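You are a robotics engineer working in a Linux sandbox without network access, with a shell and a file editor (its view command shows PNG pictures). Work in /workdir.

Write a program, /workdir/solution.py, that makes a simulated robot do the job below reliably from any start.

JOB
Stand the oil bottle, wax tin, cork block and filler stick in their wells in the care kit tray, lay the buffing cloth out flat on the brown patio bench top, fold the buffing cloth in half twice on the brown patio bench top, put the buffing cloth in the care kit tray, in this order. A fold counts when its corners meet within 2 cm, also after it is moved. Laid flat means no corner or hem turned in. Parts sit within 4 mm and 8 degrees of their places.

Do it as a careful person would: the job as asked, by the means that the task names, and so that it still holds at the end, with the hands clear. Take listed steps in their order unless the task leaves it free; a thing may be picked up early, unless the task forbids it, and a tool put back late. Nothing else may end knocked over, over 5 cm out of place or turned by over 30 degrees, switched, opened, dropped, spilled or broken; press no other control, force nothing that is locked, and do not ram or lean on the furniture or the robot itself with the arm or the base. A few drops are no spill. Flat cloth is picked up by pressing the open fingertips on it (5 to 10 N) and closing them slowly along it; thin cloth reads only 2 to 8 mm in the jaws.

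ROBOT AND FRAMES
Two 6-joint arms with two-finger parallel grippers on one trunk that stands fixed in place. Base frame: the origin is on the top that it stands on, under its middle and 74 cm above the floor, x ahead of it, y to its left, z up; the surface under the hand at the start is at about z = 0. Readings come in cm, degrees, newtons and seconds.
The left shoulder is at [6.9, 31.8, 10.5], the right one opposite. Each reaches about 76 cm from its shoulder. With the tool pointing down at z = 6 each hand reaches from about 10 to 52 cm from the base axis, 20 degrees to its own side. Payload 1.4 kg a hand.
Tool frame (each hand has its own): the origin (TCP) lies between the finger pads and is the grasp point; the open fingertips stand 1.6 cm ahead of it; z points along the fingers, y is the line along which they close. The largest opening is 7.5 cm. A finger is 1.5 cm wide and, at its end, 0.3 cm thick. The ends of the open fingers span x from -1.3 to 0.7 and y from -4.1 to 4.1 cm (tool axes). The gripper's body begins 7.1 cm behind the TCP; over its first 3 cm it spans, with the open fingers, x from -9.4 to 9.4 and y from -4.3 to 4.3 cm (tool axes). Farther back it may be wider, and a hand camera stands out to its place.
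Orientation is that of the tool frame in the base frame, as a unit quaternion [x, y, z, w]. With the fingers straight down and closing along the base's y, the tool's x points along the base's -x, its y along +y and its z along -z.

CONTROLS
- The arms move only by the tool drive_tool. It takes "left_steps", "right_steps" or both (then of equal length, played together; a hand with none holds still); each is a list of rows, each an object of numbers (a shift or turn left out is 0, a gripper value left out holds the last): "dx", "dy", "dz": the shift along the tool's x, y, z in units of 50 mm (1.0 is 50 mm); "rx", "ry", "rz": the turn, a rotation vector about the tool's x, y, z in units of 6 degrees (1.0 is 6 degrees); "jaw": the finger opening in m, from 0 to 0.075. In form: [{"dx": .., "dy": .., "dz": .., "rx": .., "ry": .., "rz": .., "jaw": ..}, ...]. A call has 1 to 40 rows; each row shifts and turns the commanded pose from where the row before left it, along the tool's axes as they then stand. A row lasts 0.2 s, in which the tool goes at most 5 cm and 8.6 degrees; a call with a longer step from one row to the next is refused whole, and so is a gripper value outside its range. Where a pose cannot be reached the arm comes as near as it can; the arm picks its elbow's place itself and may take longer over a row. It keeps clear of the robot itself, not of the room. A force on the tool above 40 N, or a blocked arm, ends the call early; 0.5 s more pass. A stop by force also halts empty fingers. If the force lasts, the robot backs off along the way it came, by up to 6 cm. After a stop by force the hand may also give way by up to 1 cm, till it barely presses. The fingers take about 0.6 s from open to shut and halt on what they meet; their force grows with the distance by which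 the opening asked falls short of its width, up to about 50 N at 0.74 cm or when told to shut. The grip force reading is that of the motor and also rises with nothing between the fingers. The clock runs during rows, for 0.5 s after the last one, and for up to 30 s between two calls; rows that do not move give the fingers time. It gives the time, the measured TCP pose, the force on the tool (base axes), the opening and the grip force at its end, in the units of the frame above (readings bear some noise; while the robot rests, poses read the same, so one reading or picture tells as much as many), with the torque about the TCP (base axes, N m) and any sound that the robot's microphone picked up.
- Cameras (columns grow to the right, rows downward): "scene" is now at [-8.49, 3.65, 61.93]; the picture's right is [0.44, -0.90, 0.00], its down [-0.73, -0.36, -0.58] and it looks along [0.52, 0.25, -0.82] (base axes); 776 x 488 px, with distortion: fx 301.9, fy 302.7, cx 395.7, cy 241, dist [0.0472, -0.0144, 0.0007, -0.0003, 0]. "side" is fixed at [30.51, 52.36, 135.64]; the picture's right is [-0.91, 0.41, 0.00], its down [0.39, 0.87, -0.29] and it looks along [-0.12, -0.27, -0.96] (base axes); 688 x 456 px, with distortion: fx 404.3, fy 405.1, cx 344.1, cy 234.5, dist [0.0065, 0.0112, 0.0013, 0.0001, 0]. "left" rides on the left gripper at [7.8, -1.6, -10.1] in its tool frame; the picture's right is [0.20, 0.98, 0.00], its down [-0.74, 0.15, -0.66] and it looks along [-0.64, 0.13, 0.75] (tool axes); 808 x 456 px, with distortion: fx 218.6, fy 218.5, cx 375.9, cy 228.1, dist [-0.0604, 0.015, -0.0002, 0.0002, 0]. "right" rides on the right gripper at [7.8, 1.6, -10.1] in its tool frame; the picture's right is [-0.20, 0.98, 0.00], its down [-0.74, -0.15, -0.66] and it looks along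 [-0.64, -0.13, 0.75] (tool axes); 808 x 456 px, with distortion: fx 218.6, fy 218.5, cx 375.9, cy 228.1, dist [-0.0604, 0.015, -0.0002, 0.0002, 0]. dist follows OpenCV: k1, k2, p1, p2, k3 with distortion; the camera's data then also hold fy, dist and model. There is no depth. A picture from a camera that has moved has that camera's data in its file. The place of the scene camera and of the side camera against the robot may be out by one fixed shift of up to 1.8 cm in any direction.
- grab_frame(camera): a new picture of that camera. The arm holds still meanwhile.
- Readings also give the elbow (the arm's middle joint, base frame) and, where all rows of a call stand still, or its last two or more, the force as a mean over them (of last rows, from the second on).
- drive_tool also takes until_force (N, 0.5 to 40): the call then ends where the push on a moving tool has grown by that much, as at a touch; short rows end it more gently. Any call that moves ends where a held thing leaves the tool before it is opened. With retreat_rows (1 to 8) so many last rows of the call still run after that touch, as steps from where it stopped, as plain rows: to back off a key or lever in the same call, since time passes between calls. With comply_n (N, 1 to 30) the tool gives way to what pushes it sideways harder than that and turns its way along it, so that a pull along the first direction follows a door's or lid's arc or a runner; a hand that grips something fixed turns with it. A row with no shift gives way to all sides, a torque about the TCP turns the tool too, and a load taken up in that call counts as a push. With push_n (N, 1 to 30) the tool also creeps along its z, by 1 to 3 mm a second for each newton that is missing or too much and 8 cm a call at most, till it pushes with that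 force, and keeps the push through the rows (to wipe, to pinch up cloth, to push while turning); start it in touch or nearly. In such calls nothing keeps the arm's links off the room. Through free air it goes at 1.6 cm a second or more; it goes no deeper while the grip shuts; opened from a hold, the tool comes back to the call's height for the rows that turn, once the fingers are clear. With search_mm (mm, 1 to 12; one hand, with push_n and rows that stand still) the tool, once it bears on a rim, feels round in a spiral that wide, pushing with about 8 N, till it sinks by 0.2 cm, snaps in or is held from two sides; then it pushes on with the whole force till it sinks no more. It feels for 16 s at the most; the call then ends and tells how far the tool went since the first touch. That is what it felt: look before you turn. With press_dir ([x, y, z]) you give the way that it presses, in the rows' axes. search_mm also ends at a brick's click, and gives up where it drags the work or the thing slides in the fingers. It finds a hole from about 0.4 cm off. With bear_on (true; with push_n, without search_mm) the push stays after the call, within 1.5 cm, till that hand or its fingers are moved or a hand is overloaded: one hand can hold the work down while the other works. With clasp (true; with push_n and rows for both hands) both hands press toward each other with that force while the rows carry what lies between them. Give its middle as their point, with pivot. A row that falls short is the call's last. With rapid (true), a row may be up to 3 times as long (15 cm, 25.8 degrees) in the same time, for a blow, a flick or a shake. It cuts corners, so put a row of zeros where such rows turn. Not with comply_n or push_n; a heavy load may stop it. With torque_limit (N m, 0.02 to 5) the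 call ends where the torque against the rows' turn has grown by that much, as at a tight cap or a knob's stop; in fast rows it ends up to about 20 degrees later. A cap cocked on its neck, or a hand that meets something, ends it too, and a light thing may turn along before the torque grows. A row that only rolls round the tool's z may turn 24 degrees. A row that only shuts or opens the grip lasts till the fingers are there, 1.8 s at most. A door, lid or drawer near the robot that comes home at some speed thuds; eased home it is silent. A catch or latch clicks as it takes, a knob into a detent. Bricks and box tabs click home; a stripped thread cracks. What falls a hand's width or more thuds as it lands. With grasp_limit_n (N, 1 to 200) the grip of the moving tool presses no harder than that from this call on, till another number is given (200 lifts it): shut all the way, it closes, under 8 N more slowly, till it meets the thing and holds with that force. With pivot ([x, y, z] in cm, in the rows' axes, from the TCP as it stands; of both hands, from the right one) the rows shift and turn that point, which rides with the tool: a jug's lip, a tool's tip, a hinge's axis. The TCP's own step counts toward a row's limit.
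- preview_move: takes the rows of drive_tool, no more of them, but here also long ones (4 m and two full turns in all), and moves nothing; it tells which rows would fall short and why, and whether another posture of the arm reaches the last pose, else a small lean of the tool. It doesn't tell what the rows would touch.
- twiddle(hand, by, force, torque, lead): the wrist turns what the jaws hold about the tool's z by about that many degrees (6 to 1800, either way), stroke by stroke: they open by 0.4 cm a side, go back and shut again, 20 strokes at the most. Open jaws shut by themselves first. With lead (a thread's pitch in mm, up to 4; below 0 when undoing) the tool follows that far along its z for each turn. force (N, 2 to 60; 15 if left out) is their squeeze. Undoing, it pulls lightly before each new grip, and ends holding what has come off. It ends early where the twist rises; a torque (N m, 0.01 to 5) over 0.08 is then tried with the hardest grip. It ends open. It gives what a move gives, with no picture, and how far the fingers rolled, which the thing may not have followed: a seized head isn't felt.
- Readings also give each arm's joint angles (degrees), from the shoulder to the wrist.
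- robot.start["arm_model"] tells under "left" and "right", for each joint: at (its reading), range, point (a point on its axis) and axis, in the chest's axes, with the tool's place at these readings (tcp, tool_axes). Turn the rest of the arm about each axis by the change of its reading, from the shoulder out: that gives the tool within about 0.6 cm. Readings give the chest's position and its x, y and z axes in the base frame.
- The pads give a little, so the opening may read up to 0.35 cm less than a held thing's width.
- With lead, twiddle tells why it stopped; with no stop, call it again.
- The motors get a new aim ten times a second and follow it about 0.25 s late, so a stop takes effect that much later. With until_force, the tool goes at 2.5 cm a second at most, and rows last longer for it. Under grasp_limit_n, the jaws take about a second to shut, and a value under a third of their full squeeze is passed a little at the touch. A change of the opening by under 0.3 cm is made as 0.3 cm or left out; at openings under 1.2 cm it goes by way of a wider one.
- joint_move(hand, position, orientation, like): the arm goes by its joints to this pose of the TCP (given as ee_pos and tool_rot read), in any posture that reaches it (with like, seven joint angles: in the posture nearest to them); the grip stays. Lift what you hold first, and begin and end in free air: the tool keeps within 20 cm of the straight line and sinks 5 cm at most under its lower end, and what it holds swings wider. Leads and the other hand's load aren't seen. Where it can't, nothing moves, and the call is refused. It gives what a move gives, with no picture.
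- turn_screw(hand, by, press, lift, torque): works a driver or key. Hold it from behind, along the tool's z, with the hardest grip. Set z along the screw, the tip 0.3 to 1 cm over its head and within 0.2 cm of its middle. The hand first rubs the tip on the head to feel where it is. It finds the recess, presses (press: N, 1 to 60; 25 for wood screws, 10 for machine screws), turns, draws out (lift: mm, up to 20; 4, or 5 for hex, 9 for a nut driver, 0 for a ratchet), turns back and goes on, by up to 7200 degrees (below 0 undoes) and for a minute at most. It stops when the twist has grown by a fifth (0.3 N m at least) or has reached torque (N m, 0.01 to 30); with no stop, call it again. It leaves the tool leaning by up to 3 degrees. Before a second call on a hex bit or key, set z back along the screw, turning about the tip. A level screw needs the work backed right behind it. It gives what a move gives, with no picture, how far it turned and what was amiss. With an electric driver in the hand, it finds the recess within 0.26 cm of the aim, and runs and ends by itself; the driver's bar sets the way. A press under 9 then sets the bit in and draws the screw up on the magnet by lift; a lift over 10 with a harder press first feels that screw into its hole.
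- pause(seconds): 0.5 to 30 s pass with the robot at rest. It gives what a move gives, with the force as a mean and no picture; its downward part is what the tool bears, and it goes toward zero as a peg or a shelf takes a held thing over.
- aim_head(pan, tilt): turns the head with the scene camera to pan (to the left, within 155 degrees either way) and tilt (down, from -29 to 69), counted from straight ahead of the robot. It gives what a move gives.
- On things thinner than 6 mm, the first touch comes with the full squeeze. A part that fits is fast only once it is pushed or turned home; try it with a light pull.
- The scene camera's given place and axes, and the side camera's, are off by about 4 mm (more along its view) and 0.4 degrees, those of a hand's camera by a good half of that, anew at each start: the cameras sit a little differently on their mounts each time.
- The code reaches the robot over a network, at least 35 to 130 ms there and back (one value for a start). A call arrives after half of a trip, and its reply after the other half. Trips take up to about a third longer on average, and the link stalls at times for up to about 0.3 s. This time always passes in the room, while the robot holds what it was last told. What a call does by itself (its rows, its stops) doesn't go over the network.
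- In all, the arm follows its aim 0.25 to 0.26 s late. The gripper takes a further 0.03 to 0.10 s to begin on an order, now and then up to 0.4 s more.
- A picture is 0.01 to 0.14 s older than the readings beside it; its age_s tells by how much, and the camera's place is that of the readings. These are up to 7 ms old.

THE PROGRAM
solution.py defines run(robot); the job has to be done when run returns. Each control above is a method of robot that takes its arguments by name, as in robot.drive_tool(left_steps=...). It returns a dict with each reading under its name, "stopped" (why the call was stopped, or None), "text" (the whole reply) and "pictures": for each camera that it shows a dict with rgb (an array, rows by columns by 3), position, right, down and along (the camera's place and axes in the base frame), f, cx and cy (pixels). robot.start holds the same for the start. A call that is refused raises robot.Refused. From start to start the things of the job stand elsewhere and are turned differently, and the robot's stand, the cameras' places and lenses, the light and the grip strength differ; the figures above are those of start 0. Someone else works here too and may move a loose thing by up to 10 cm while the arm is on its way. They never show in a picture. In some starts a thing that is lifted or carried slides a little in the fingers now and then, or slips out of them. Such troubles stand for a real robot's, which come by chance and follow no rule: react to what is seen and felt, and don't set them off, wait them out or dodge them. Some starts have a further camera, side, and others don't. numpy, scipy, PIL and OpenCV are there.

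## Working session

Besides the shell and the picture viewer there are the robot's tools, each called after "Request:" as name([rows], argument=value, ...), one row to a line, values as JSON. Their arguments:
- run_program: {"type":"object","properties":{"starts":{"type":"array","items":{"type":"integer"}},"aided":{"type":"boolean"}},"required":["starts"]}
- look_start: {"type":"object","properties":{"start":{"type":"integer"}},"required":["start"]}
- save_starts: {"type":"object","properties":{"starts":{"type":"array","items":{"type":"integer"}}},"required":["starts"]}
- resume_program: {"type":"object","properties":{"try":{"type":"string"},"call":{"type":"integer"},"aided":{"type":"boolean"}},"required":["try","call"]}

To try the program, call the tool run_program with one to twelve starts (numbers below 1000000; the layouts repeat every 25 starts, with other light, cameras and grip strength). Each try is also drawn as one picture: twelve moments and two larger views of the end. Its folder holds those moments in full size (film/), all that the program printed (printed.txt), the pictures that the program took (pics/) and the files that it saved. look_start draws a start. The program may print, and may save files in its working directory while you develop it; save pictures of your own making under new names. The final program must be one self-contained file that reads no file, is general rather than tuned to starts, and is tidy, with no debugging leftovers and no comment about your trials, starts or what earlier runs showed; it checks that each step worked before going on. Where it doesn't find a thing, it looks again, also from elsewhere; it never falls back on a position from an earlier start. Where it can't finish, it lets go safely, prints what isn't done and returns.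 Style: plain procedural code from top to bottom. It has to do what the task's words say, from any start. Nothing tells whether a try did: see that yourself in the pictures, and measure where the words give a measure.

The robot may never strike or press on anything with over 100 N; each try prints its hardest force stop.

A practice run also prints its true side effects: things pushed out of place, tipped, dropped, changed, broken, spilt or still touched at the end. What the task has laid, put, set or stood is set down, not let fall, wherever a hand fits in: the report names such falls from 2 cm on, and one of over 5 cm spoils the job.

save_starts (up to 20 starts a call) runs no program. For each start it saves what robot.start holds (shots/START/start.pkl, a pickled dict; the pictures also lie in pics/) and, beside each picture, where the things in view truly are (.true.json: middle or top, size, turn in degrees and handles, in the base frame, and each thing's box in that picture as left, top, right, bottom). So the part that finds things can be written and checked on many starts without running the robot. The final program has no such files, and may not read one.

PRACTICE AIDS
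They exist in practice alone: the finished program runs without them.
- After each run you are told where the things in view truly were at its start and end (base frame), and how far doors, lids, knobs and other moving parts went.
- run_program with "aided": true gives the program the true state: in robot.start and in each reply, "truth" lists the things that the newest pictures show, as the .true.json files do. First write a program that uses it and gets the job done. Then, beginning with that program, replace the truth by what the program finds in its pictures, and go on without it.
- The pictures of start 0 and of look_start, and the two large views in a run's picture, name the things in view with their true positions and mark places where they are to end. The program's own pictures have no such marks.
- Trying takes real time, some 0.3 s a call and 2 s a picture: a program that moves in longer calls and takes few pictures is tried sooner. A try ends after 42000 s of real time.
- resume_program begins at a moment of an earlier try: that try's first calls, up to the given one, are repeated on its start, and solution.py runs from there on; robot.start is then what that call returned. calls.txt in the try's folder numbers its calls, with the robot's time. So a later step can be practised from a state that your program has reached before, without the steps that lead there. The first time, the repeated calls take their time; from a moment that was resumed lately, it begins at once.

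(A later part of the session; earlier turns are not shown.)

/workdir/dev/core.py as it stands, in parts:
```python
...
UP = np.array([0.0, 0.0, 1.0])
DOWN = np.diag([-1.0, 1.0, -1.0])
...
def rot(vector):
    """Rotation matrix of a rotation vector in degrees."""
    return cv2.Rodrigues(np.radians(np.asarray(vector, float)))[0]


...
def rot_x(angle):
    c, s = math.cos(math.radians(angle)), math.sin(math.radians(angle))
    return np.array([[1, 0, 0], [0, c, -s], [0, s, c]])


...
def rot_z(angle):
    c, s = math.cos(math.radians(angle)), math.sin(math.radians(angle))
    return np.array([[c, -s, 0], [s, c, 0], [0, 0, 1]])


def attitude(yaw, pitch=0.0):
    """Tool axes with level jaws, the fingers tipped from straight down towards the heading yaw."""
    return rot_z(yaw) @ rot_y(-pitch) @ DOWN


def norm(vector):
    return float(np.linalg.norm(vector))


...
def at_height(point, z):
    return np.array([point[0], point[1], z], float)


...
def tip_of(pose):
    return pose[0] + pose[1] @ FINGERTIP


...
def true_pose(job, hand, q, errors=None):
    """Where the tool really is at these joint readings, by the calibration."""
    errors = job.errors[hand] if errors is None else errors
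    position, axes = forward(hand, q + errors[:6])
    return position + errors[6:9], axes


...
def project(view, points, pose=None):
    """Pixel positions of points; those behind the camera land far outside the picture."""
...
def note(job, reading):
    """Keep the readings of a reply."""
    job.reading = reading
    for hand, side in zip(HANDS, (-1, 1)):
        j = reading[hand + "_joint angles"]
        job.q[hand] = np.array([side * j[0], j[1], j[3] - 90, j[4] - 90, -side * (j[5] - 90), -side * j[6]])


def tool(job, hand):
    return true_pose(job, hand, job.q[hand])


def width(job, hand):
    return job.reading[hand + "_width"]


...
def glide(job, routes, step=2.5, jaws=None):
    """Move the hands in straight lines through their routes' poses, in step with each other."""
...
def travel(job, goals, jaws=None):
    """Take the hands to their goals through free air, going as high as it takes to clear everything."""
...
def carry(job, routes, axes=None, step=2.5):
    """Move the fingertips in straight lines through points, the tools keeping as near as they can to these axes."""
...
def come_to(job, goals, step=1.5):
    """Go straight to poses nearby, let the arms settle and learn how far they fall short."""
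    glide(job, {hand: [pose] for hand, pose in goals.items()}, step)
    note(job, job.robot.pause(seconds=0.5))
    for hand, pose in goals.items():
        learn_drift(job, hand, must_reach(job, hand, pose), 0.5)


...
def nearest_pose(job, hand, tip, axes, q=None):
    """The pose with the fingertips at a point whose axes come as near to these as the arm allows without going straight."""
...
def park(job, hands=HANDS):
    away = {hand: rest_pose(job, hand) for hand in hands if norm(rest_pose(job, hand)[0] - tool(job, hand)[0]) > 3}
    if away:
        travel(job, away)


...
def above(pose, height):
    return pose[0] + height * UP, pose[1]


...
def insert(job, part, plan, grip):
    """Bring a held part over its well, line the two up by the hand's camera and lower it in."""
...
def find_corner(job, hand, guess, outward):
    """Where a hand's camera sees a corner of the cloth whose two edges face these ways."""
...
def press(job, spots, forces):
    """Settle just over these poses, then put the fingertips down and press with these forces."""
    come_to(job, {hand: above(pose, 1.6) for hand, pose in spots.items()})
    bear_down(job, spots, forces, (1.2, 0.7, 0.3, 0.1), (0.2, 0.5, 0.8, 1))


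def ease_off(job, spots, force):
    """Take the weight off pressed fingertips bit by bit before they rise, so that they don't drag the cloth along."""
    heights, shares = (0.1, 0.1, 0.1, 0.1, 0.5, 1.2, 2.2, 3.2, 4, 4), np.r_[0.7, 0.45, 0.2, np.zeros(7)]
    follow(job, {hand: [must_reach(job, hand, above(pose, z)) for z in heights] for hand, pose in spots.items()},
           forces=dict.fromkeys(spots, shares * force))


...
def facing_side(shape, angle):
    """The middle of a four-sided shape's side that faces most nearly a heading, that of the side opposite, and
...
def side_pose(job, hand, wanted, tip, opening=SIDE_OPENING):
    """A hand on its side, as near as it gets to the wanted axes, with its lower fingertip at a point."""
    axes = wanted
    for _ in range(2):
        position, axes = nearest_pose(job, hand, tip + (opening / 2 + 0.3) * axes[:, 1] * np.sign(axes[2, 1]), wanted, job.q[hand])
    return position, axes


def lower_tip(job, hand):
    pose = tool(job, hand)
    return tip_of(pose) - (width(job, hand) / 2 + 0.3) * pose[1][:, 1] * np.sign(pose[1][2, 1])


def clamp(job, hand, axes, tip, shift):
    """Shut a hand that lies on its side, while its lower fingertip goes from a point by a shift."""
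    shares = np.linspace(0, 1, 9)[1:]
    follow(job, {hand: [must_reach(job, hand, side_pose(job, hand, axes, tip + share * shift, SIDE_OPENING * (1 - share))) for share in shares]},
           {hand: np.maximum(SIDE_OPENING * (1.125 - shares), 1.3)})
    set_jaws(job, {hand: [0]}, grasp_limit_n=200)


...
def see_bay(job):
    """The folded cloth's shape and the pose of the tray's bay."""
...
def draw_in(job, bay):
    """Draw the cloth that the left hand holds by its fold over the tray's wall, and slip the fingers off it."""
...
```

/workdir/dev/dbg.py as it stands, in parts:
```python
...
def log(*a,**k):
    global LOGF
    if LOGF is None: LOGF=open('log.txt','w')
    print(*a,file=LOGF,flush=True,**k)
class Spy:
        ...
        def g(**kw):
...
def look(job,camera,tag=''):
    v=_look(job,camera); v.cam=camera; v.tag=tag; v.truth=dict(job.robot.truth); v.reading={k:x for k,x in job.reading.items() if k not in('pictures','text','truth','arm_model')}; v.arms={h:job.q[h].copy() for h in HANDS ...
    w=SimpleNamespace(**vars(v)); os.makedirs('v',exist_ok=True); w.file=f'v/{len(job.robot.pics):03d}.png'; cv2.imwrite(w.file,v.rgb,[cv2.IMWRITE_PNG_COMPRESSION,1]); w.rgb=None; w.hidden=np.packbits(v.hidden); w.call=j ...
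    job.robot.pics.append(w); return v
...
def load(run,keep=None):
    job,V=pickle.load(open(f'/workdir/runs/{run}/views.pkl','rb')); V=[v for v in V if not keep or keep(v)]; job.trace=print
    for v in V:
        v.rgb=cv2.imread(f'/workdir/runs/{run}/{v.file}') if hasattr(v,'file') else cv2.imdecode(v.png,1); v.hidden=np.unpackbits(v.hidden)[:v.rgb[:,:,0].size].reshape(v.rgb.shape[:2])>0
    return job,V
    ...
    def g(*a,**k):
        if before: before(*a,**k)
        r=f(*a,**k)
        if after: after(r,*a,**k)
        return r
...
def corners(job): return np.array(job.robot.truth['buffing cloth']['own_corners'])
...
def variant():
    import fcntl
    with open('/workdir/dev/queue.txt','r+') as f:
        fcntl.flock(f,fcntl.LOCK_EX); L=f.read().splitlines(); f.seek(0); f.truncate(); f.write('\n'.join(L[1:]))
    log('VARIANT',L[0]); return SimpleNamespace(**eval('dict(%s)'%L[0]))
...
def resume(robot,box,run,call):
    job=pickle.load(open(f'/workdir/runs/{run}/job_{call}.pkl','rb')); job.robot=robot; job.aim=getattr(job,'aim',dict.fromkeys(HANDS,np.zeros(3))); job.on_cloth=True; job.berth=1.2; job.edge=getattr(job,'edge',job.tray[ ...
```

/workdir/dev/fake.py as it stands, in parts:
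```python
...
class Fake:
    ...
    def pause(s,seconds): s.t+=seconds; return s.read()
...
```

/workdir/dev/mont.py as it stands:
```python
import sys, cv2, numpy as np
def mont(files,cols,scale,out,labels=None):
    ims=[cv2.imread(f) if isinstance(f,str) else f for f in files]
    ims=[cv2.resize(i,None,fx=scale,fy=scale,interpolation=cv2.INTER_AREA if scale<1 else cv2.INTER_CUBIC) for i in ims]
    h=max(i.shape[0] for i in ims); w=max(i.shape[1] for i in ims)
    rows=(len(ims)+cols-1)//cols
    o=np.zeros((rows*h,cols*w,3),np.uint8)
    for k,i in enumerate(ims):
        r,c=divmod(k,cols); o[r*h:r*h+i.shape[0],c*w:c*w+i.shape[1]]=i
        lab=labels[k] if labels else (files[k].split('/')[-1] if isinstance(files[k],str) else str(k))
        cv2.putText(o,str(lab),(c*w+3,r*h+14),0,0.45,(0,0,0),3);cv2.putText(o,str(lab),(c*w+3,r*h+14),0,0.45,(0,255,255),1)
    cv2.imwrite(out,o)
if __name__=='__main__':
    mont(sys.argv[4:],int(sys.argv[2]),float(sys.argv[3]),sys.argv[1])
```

View /workdir/dev/m1.png

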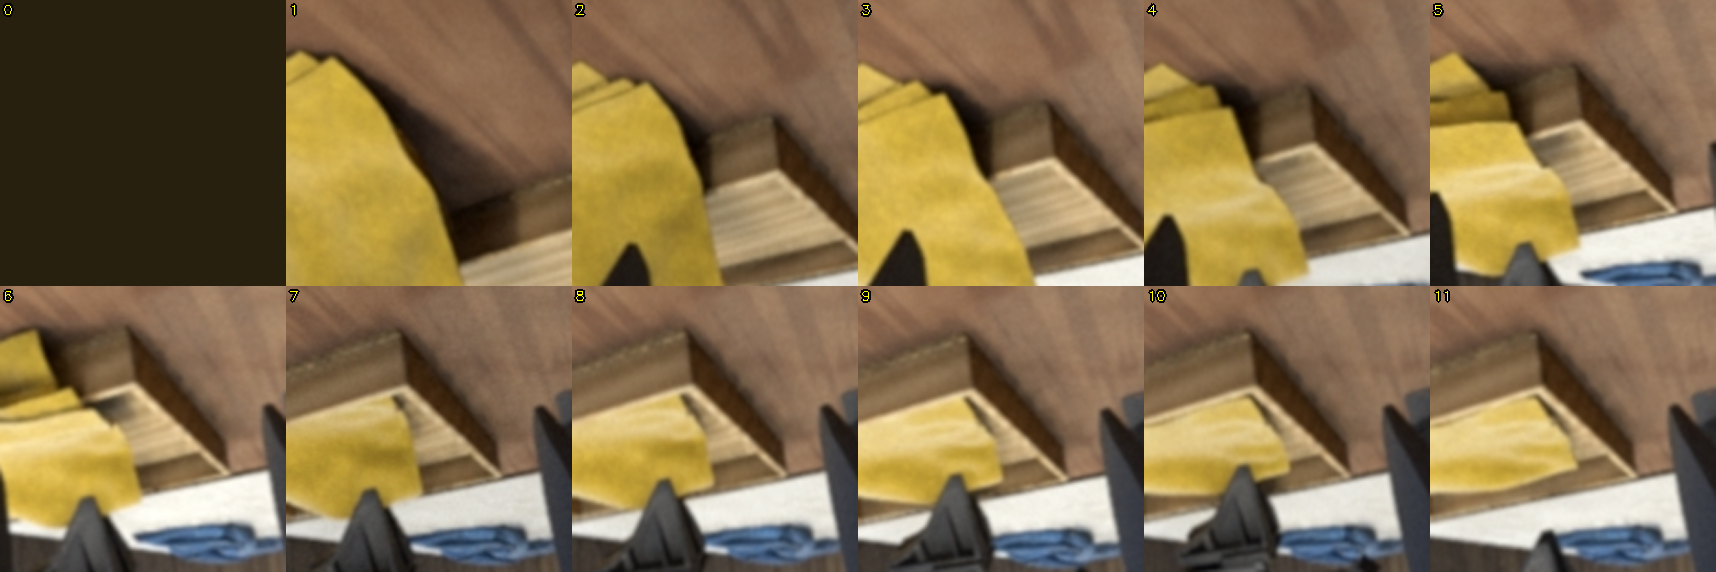

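```bash
cd /workdir/dev; cat > x_s7.py <<'E'
import sys; sys.path.insert(0,'/workdir/dev')
from dbg import *
@guarded
def run(robot,box):
    v=variant(); g=lambda k,d:getattr(v,k,d); job=resume(robot,box,v.run,v.call)
    shape,bay=see_bay(job); fold,hems,angle=facing_side(shape,90); o=np.argsort(corners(job)[:,2]); job.berth=-5
    def see(tag,cam='left'):
        look(job,cam,tag); C=corners(job); t=lower_tip(job,'left'); log(tag,t.round(1),'w',width(job,'left'),'B',C[o[0]],*((C[o]-C[o[0]])[1:]).round(1),'MAX %.1f'%max(norm(a-b) for a in C for b in C),'len',(t[1]-C[o,1]).round(1))
    out,along,_=rot_z(angle).T; off=g('off',4.5)
    fold,corner=(at_height(fold,0)+s*along for s in (off,8.75)); axes=rot(g('tilt',62)*along)@attitude(angle-90)
    F=lambda d,z,s=0:side_pose(job,'left',axes,fold-d*out+z*UP+s*along)
    pin={'right':nearest_pose(job,'right',fold-g('pin',6.5)*out+.4*UP,attitude(angle,25))}
    travel(job,{'left':F(-3,3.5),'right':above(pin['right'],3)},{'left':4.5,'right':7.5}); note(job,robot.pause(seconds=.5))
    fold=fold+(find_corner(job,'left',corner,(out,along))-fold)@out*out; log('fold',fold)
    press(job,pin,{'right':4.}); come_to(job,{'left':F(-2.4,1)})
    for leg in v.legs: glide(job,{'left':[F(*p) for p in leg]},.5); see('s')
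    d,z=leg[-1][:2]; ease_off(job,pin,4.); see('s'); clamp(job,'left',axes,fold-d*out+max(z,.2)*UP,(1-min(1,max(z,.2)))*UP); see('s'); park(job,['right'])
    if g('short',0):
        t=tip_of(tool(job,'left')); carry(job,{'left':[t+(0,3,2),t+(0,18,8)]},{'left':rot_x(-45)@DOWN},2); see('s')
    else: job.hook=lambda *a:None; core.FOLD_GRIP=off; draw_in(job,bay); see('e')
E
cp x_s7.py ../solution.py; echo "run='207_start190',call=423,short=1,legs=[[(-1.6,-.5)],[(-.5,-.5)],[(.3,-.4)],[(1,-.4)],[(1.7,-.3)],[(2.4,-.2)],[(3,-.1)]]" > queue.txt
cat > sv2.py <<'E'
from show import *
ims=[];lab=[]
for r in sys.argv[1].split(','):
    d=glob.glob(f'../runs/{r}*')[0]; job,V=load(d[8:],lambda v:v.tag in('s','e')); os.system(f'grep -E "^(s|e|fold|VARIANT) |FAIL|Error|STOP" {d}/log.txt')
    for k,v in enumerate(V):
        P=true_pose(job,'left',v.q); t=tip_of(P)-(v.reading['left_width']/2+.3)*P[1][:,1]*np.sign(P[1][2,1]); p=project(v,t+(-2,0,.5))
        ims.append(cv2.resize(np.clip(np.rot90(cv2.getRectSubPix(v.rgb,(130,190),tuple(map(float,p))),-1)[...,::-1]*1.3,0,255).astype(np.uint8),None,fx=2,fy=2,interpolation=cv2.INTER_CUBIC)); lab.append(f'{r}.{k}')
mont(ims,5,1,'m1.png',lab)
E
```

```text
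(no output)
```

Request:
resume_program(try="207_start190", call=423, aided=true)

```text
start 190: the program ran to its end; ended at 875 s after 31 calls; force stops 0; side effects: ck cloth is still touched; picture: runs/209_start190/film.png
truly, at the start (base frame, cm): worktop oil bottle middle [53.3, 17.5, 5.2], turned 167.0 degrees; wax tin middle [60.2, 29.5, 1.9], turned -121.0 degrees; cork block middle [54.7, -10.0, 1.9], turned 130.0 degrees; filler stick middle [46.7, -6.7, 3.4], turned -79.0 degrees; buffing cloth middle [8.0, 64.9, 1.9], its own corners [[20.4, 67.6, 0.6], [8.2, 70.4, 0.1], [-4.0, 70.7, 0.1], [2.9, 55.6, 0.1]], 23% lying open; brown patio bench top top [27.0, -15.0, 0.0], turned -90.0 degrees; care kit tray top [28.6, 17.0, 0.6], turned -90.0 degrees; care kit tray middle [32.5, 17.0, 1.8], turned 90.0 degrees
truly, at the end (base frame, cm): worktop oil bottle middle [44.6, 8.3, 5.8], turned 143.0 degrees; wax tin middle [44.6, 14.9, 2.5], turned -169.0 degrees; cork block middle [44.6, 22.1, 2.5], turned -91.0 degrees; filler stick middle [44.6, 26.9, 4.0], turned -57.0 degrees; buffing cloth middle [28.5, -4.3, 3.8], its own corners [[20.1, -11.2, 0.4], [20.9, -11.5, 0.1], [21.2, -11.8, 0.1], [20.4, -11.4, 0.2]], 20% lying open; brown patio bench top top [27.0, -15.0, 0.0], turned -90.0 degrees; care kit tray top [28.5, 17.0, 0.6], turned -90.0 degrees; care kit carton middle [4.5, -61.0, 5.5], turned 96.0 degrees; care kit tray middle [32.5, 17.0, 1.8], turned 90.0 degrees
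```

```bash
cd /workdir/dev; python3 sv2.py 209
```

```text
VARIANT run='207_start190',call=423,short=1,legs=[[(-1.6,-.5)],[(-.5,-.5)],[(.3,-.4)],[(1,-.4)],[(1.7,-.3)],[(2.4,-.2)],[(3,-.1)]]
fold [ 24.79 -16.9    0.  ]
s [ 25.2 -15.3   0.1] w 4.45 B [ 21.2 -33.    0.1] [ 0.3 -0.2  0.1] [-0.5  0.4  0.1] [-0.6  0.2  0.6] MAX 1.1 len [17.7 17.9 17.3 17.5]
s [ 25.3 -16.6   0.1] w 4.45 B [ 21.2 -33.    0.1] [ 0.3 -0.2  0.1] [-0.5  0.4  0.1] [-0.6  0.2  0.6] MAX 1.1 len [16.4 16.6 16.  16.2]
s [ 25.2 -17.3   0.1] w 4.45 B [ 21.2 -33.    0.1] [ 0.3 -0.2  0.1] [-0.5  0.4  0.1] [-0.6  0.2  0.6] MAX 1.1 len [15.7 15.9 15.3 15.5]
s [ 25.2 -17.9   0.1] w 4.45 B [ 21.2 -33.    0.1] [ 0.3 -0.2  0.1] [-0.5  0.4  0.1] [-0.6  0.2  0.6] MAX 1.1 len [15.1 15.3 14.7 14.9]
s [ 25.2 -18.7   0.1] w 4.45 B [ 21.2 -33.    0.1] [ 0.3 -0.2  0.1] [-0.5  0.4  0.1] [-0.6  0.2  0.6] MAX 1.1 len [14.3 14.5 13.9 14.1]
s [ 25.1 -19.4   0.2] w 4.45 B [ 21.2 -33.    0.1] [ 0.3 -0.2  0.1] [-0.5  0.4  0.1] [-0.6  0.2  0.6] MAX 1.1 len [13.6 13.8 13.2 13.4]
s [ 25.2 -19.9   0.2] w 4.45 B [ 21.2 -33.    0.1] [ 0.3 -0.2  0.1] [-0.5  0.4  0.1] [-0.6  0.2  0.6] MAX 1.1 len [13.1 13.3 12.7 12.9]
s [ 25.2 -20.    0.2] w 4.45 B [ 21.3 -33.    0.1] [ 0.2 -0.2  0.1] [-0.6  0.4  0.1] [-0.7  0.2  0.6] MAX 1.1 len [13.  13.2 12.6 12.8]
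s [ 25.  -19.8   0.7] w 0.44 B [ 21.3 -33.    0.1] [ 0.2 -0.3  0.1] [-0.6  0.3  0.1] [-0.7  0.1  0.6] MAX 1.1 len [13.2 13.5 12.9 13.1]
s [25.2 -1.6  8.6] w 0.44 B [ 20.9 -11.5   0.1] [ 0.3 -0.3  0. ] [-0.5  0.1  0.1] [-0.8  0.3  0.3] MAX 1.3 len [ 9.9 10.2  9.8  9.6]
```

View /workdir/dev/m1.png

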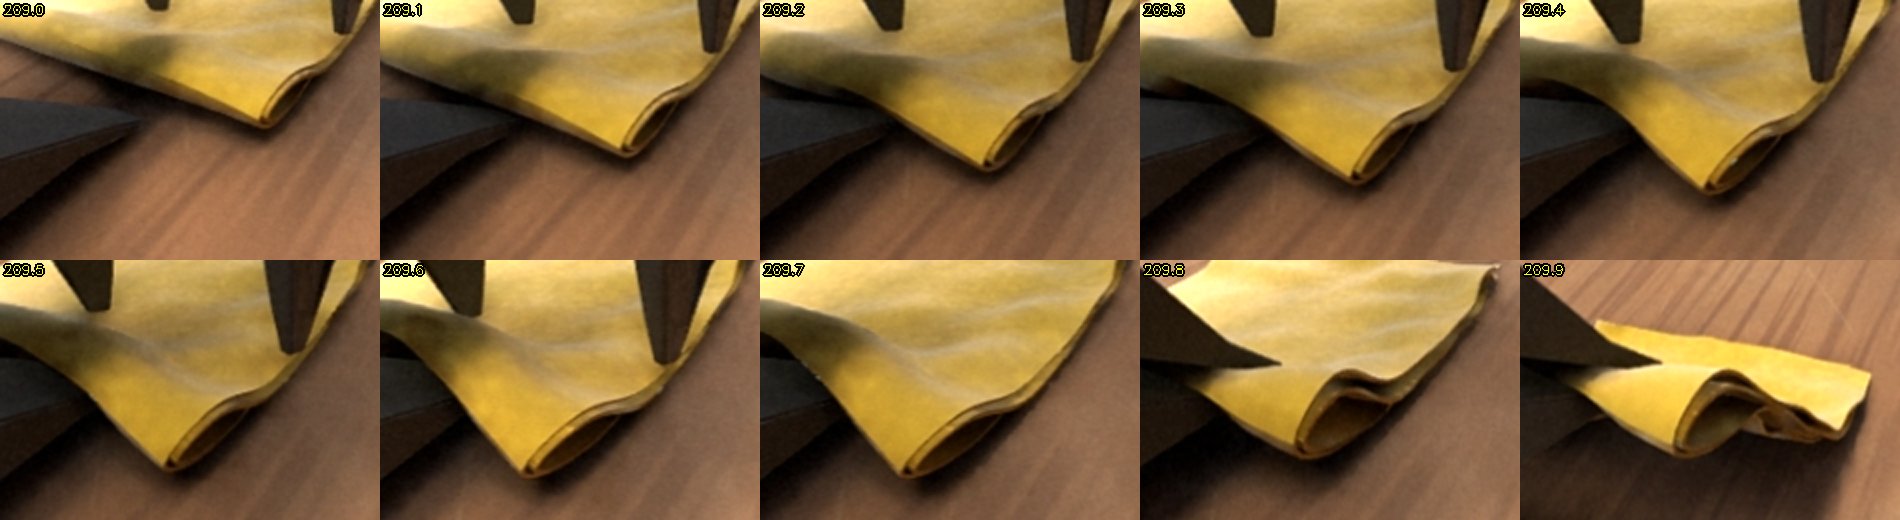

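```bash
cd /workdir/dev; wc -l src/*; cat src/80_stow.py src/90_run.py; cat x_s7.py; cat queue.txt 2>/dev/null
```

```text
    79 src/00_head.py
   247 src/10_geometry.py
    83 src/20_hand.py
   157 src/30_tray.py
   281 src/40_motion.py
   115 src/50_looking.py
   172 src/60_part_sight.py
    91 src/62_parts.py
   224 src/64_stand.py
   162 src/70_cloth.py
   169 src/72_pinch.py
   211 src/74_flatten.py
   147 src/76_fold.py
   227 src/78_flip.py
    77 src/80_stow.py
    22 src/90_run.py
  2464 total
# --------------------------------------------------------------------------- stowing the cloth


def see_bay(job):
    """The folded cloth's shape and the pose of the tray's bay."""
    park(job)
    view = look_towards(job, job.tray[0] - (0, 10, 0))
    shape = cloth_shape(job, view, 0.8)
    follow_tray(job, view)
    job.hook("stow", shape)
    return shape or see_cloth(job), compose(job.tray, (at_height(BAY_CENTRE, 0), np.eye(3)))


def take_fold(job, fold, angle):
    """Take a fold that faces a heading by its faces: the right hand holds the cloth down while the left slips a finger under it."""
    def finger_at(depth, z):
        return side_pose(job, "left", axes, fold - depth * out + z * UP)

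    out, along, _ = rot_z(angle).T
    fold, corner = (at_height(fold, 0) + shift * along for shift in (FOLD_GRIP, FOLDED_SIDE / 2))
    axes = rot(62 * along) @ attitude(angle - 90)
    pin = {"right": nearest_pose(job, "right", fold - 6.5 * out + 0.4 * UP, attitude(angle, 25))}
    if clearance(job, "left", [finger_at(-3, 0)], SIDE_OPENING)[0] < 0.5:
        raise Trouble("there is no room for the hand beside the fold")
    travel(job, {"left": finger_at(-3, 3.5), "right": above(pin["right"], 3)}, {"left": SIDE_OPENING, "right": 7.5})
    note(job, job.robot.pause(seconds=0.5))
    fold = fold + (find_corner(job, "left", corner, (out, along)) - fold) @ out * out
    press(job, pin, {"right": 4.0})
    come_to(job, {"left": finger_at(-2.4, 1)})
    glide(job, {"left": [finger_at(-1.6, -0.5), finger_at(1, -0.4), finger_at(3, -0.1)]}, 0.5)
    ease_off(job, pin, 4.0)
    clamp(job, "left", axes, fold - 3 * out + 0.2 * UP, 0.8 * UP)
    job.hook("sshut")
    park(job, ["right"])
    if not holds_cloth(job, "left"):
        raise Trouble("the fingers don't get hold of the folded cloth")


def draw_in(job, bay):
    """Draw the cloth that the left hand holds by its fold over the tray's wall, and slip the fingers off it."""
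    (x, y, _), wall, lane = place_points(invert(bay), tip_of(tool(job, "left"))), -TRAY_HALF[1], 0.7 - FOLD_GRIP
    # Near its own foot the hand leans away from that.
    lean = rot_y(np.clip(4 * (28 - bay[0][0]), 0, 20))
    for tilt, step, route in ((45, 2, [(x, y + 3, 3), (lane, wall - 3, 9.5), (lane, wall + 2, 10)]),
                              (35, 0.9, [(lane, wall + 6, 9), (lane, wall + 11, 6.5), (lane, 4.5, 3), (lane, 6, 1.8)])):
        carry(job, {"left": place_points(bay, route)}, {"left": bay[1] @ rot_x(-tilt) @ lean @ DOWN}, step)
    set_jaws(job, {"left": [2.2]})
    carry(job, {"left": place_points(bay, [(lane, 8, 4.5), (lane, 8, 9)])}, step=1)
    job.hook("sin")


def stow(job):
    """Turn the folded cloth's last fold towards the tray, and draw it by that fold into the bay."""
    angle, problem = 180.0, "the cloth doesn't come to lie in the bay"
    for _ in range(10):
        try:
            shape, bay = see_bay(job)
            local = place_points(invert(bay), np.c_[shape.points, np.zeros(len(shape.points))])
            job.trace("  in bay", inside(BAY_HALF, (0, 0), local, 0).mean(), local.min(0), local.max(0))
            if inside(BAY_HALF, (0, 0), local, 0).mean() > 0.985:
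                return
            fold, hems, angle = facing_side(shape, angle)
            turn, ready = wrap(heading(bay[1][:, 1]) - angle), np.array([max(bay[0][0], 26.5), min(bay[0][1] - 30, -15.5)])
            if not -14 < turn < 8 or np.any(np.abs(fold - ready) > (3.5, 3)):
                slide(job, (fold + hems) / 2, ready - FOLDED_SIDE / 2 * bay[1][:2, 1], 1.12 * turn, {"right": np.zeros(2)}, 7.5, 11.0)
                angle += turn
                continue
            job.berth = CLOSE_BERTH
            take_fold(job, fold, angle)
            draw_in(job, bay)
        except Trouble as trouble:
            job.trace("TROUBLE", trouble)
            problem = trouble
            let_go(job, [hand for hand in HANDS if tip_of(tool(job, hand))[2] < 10] or ["left"], 3.5)
        finally:
            job.berth = BERTH
    raise Trouble(problem)
# --------------------------------------------------------------------------- the job


def run(robot):
    job = begin(robot)
    standing = [f"stand the {part.name} in its well" for part in PARTS]
    undone = standing + ["lay out and fold the cloth", "put the cloth in the tray"]
    try:
        rise_clear(job)
        calibrate(job)
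        for part in PARTS:
            stand_in_well(job, part)
            undone.pop(0)
        fold_cloth(job)
        undone.pop(0)
        stow(job)
        undone, job.on_cloth = standing, False
        for part in PARTS:
            stand_in_well(job, part)
            undone.pop(0)
    except Trouble as trouble:
        print(f"Stopped: {trouble}. Not done: {'; '.join(undone)}.")
import sys; sys.path.insert(0,'/workdir/dev')
from dbg import *
@guarded
def run(robot,box):
    v=variant(); g=lambda k,d:getattr(v,k,d); job=resume(robot,box,v.run,v.call)
    shape,bay=see_bay(job); fold,hems,angle=facing_side(shape,90); o=np.argsort(corners(job)[:,2]); job.berth=-5
    def see(tag,cam='left'):
        look(job,cam,tag); C=corners(job); t=lower_tip(job,'left'); log(tag,t.round(1),'w',width(job,'left'),'B',C[o[0]],*((C[o]-C[o[0]])[1:]).round(1),'MAX %.1f'%max(norm(a-b) for a in C for b in C),'len',(t[1]-C[o,1]).round(1))
    out,along,_=rot_z(angle).T; off=g('off',4.5)
    fold,corner=(at_height(fold,0)+s*along for s in (off,8.75)); axes=rot(g('tilt',62)*along)@attitude(angle-90)
    F=lambda d,z,s=0:side_pose(job,'left',axes,fold-d*out+z*UP+s*along)
    pin={'right':nearest_pose(job,'right',fold-g('pin',6.5)*out+.4*UP,attitude(angle,25))}
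    travel(job,{'left':F(-3,3.5),'right':above(pin['right'],3)},{'left':4.5,'right':7.5}); note(job,robot.pause(seconds=.5))
    fold=fold+(find_corner(job,'left',corner,(out,along))-fold)@out*out; log('fold',fold)
    press(job,pin,{'right':4.}); come_to(job,{'left':F(-2.4,1)})
    for leg in v.legs: glide(job,{'left':[F(*p) for p in leg]},.5); see('s')
    d,z=leg[-1][:2]; ease_off(job,pin,4.); see('s'); clamp(job,'left',axes,fold-d*out+max(z,.2)*UP,(1-min(1,max(z,.2)))*UP); see('s'); park(job,['right'])
    if g('short',0):
        t=tip_of(tool(job,'left')); carry(job,{'left':[t+(0,3,2),t+(0,18,8)]},{'left':rot_x(-45)@DOWN},2); see('s')
    else: job.hook=lambda *a:None; core.FOLD_GRIP=off; draw_in(job,bay); see('e')
```

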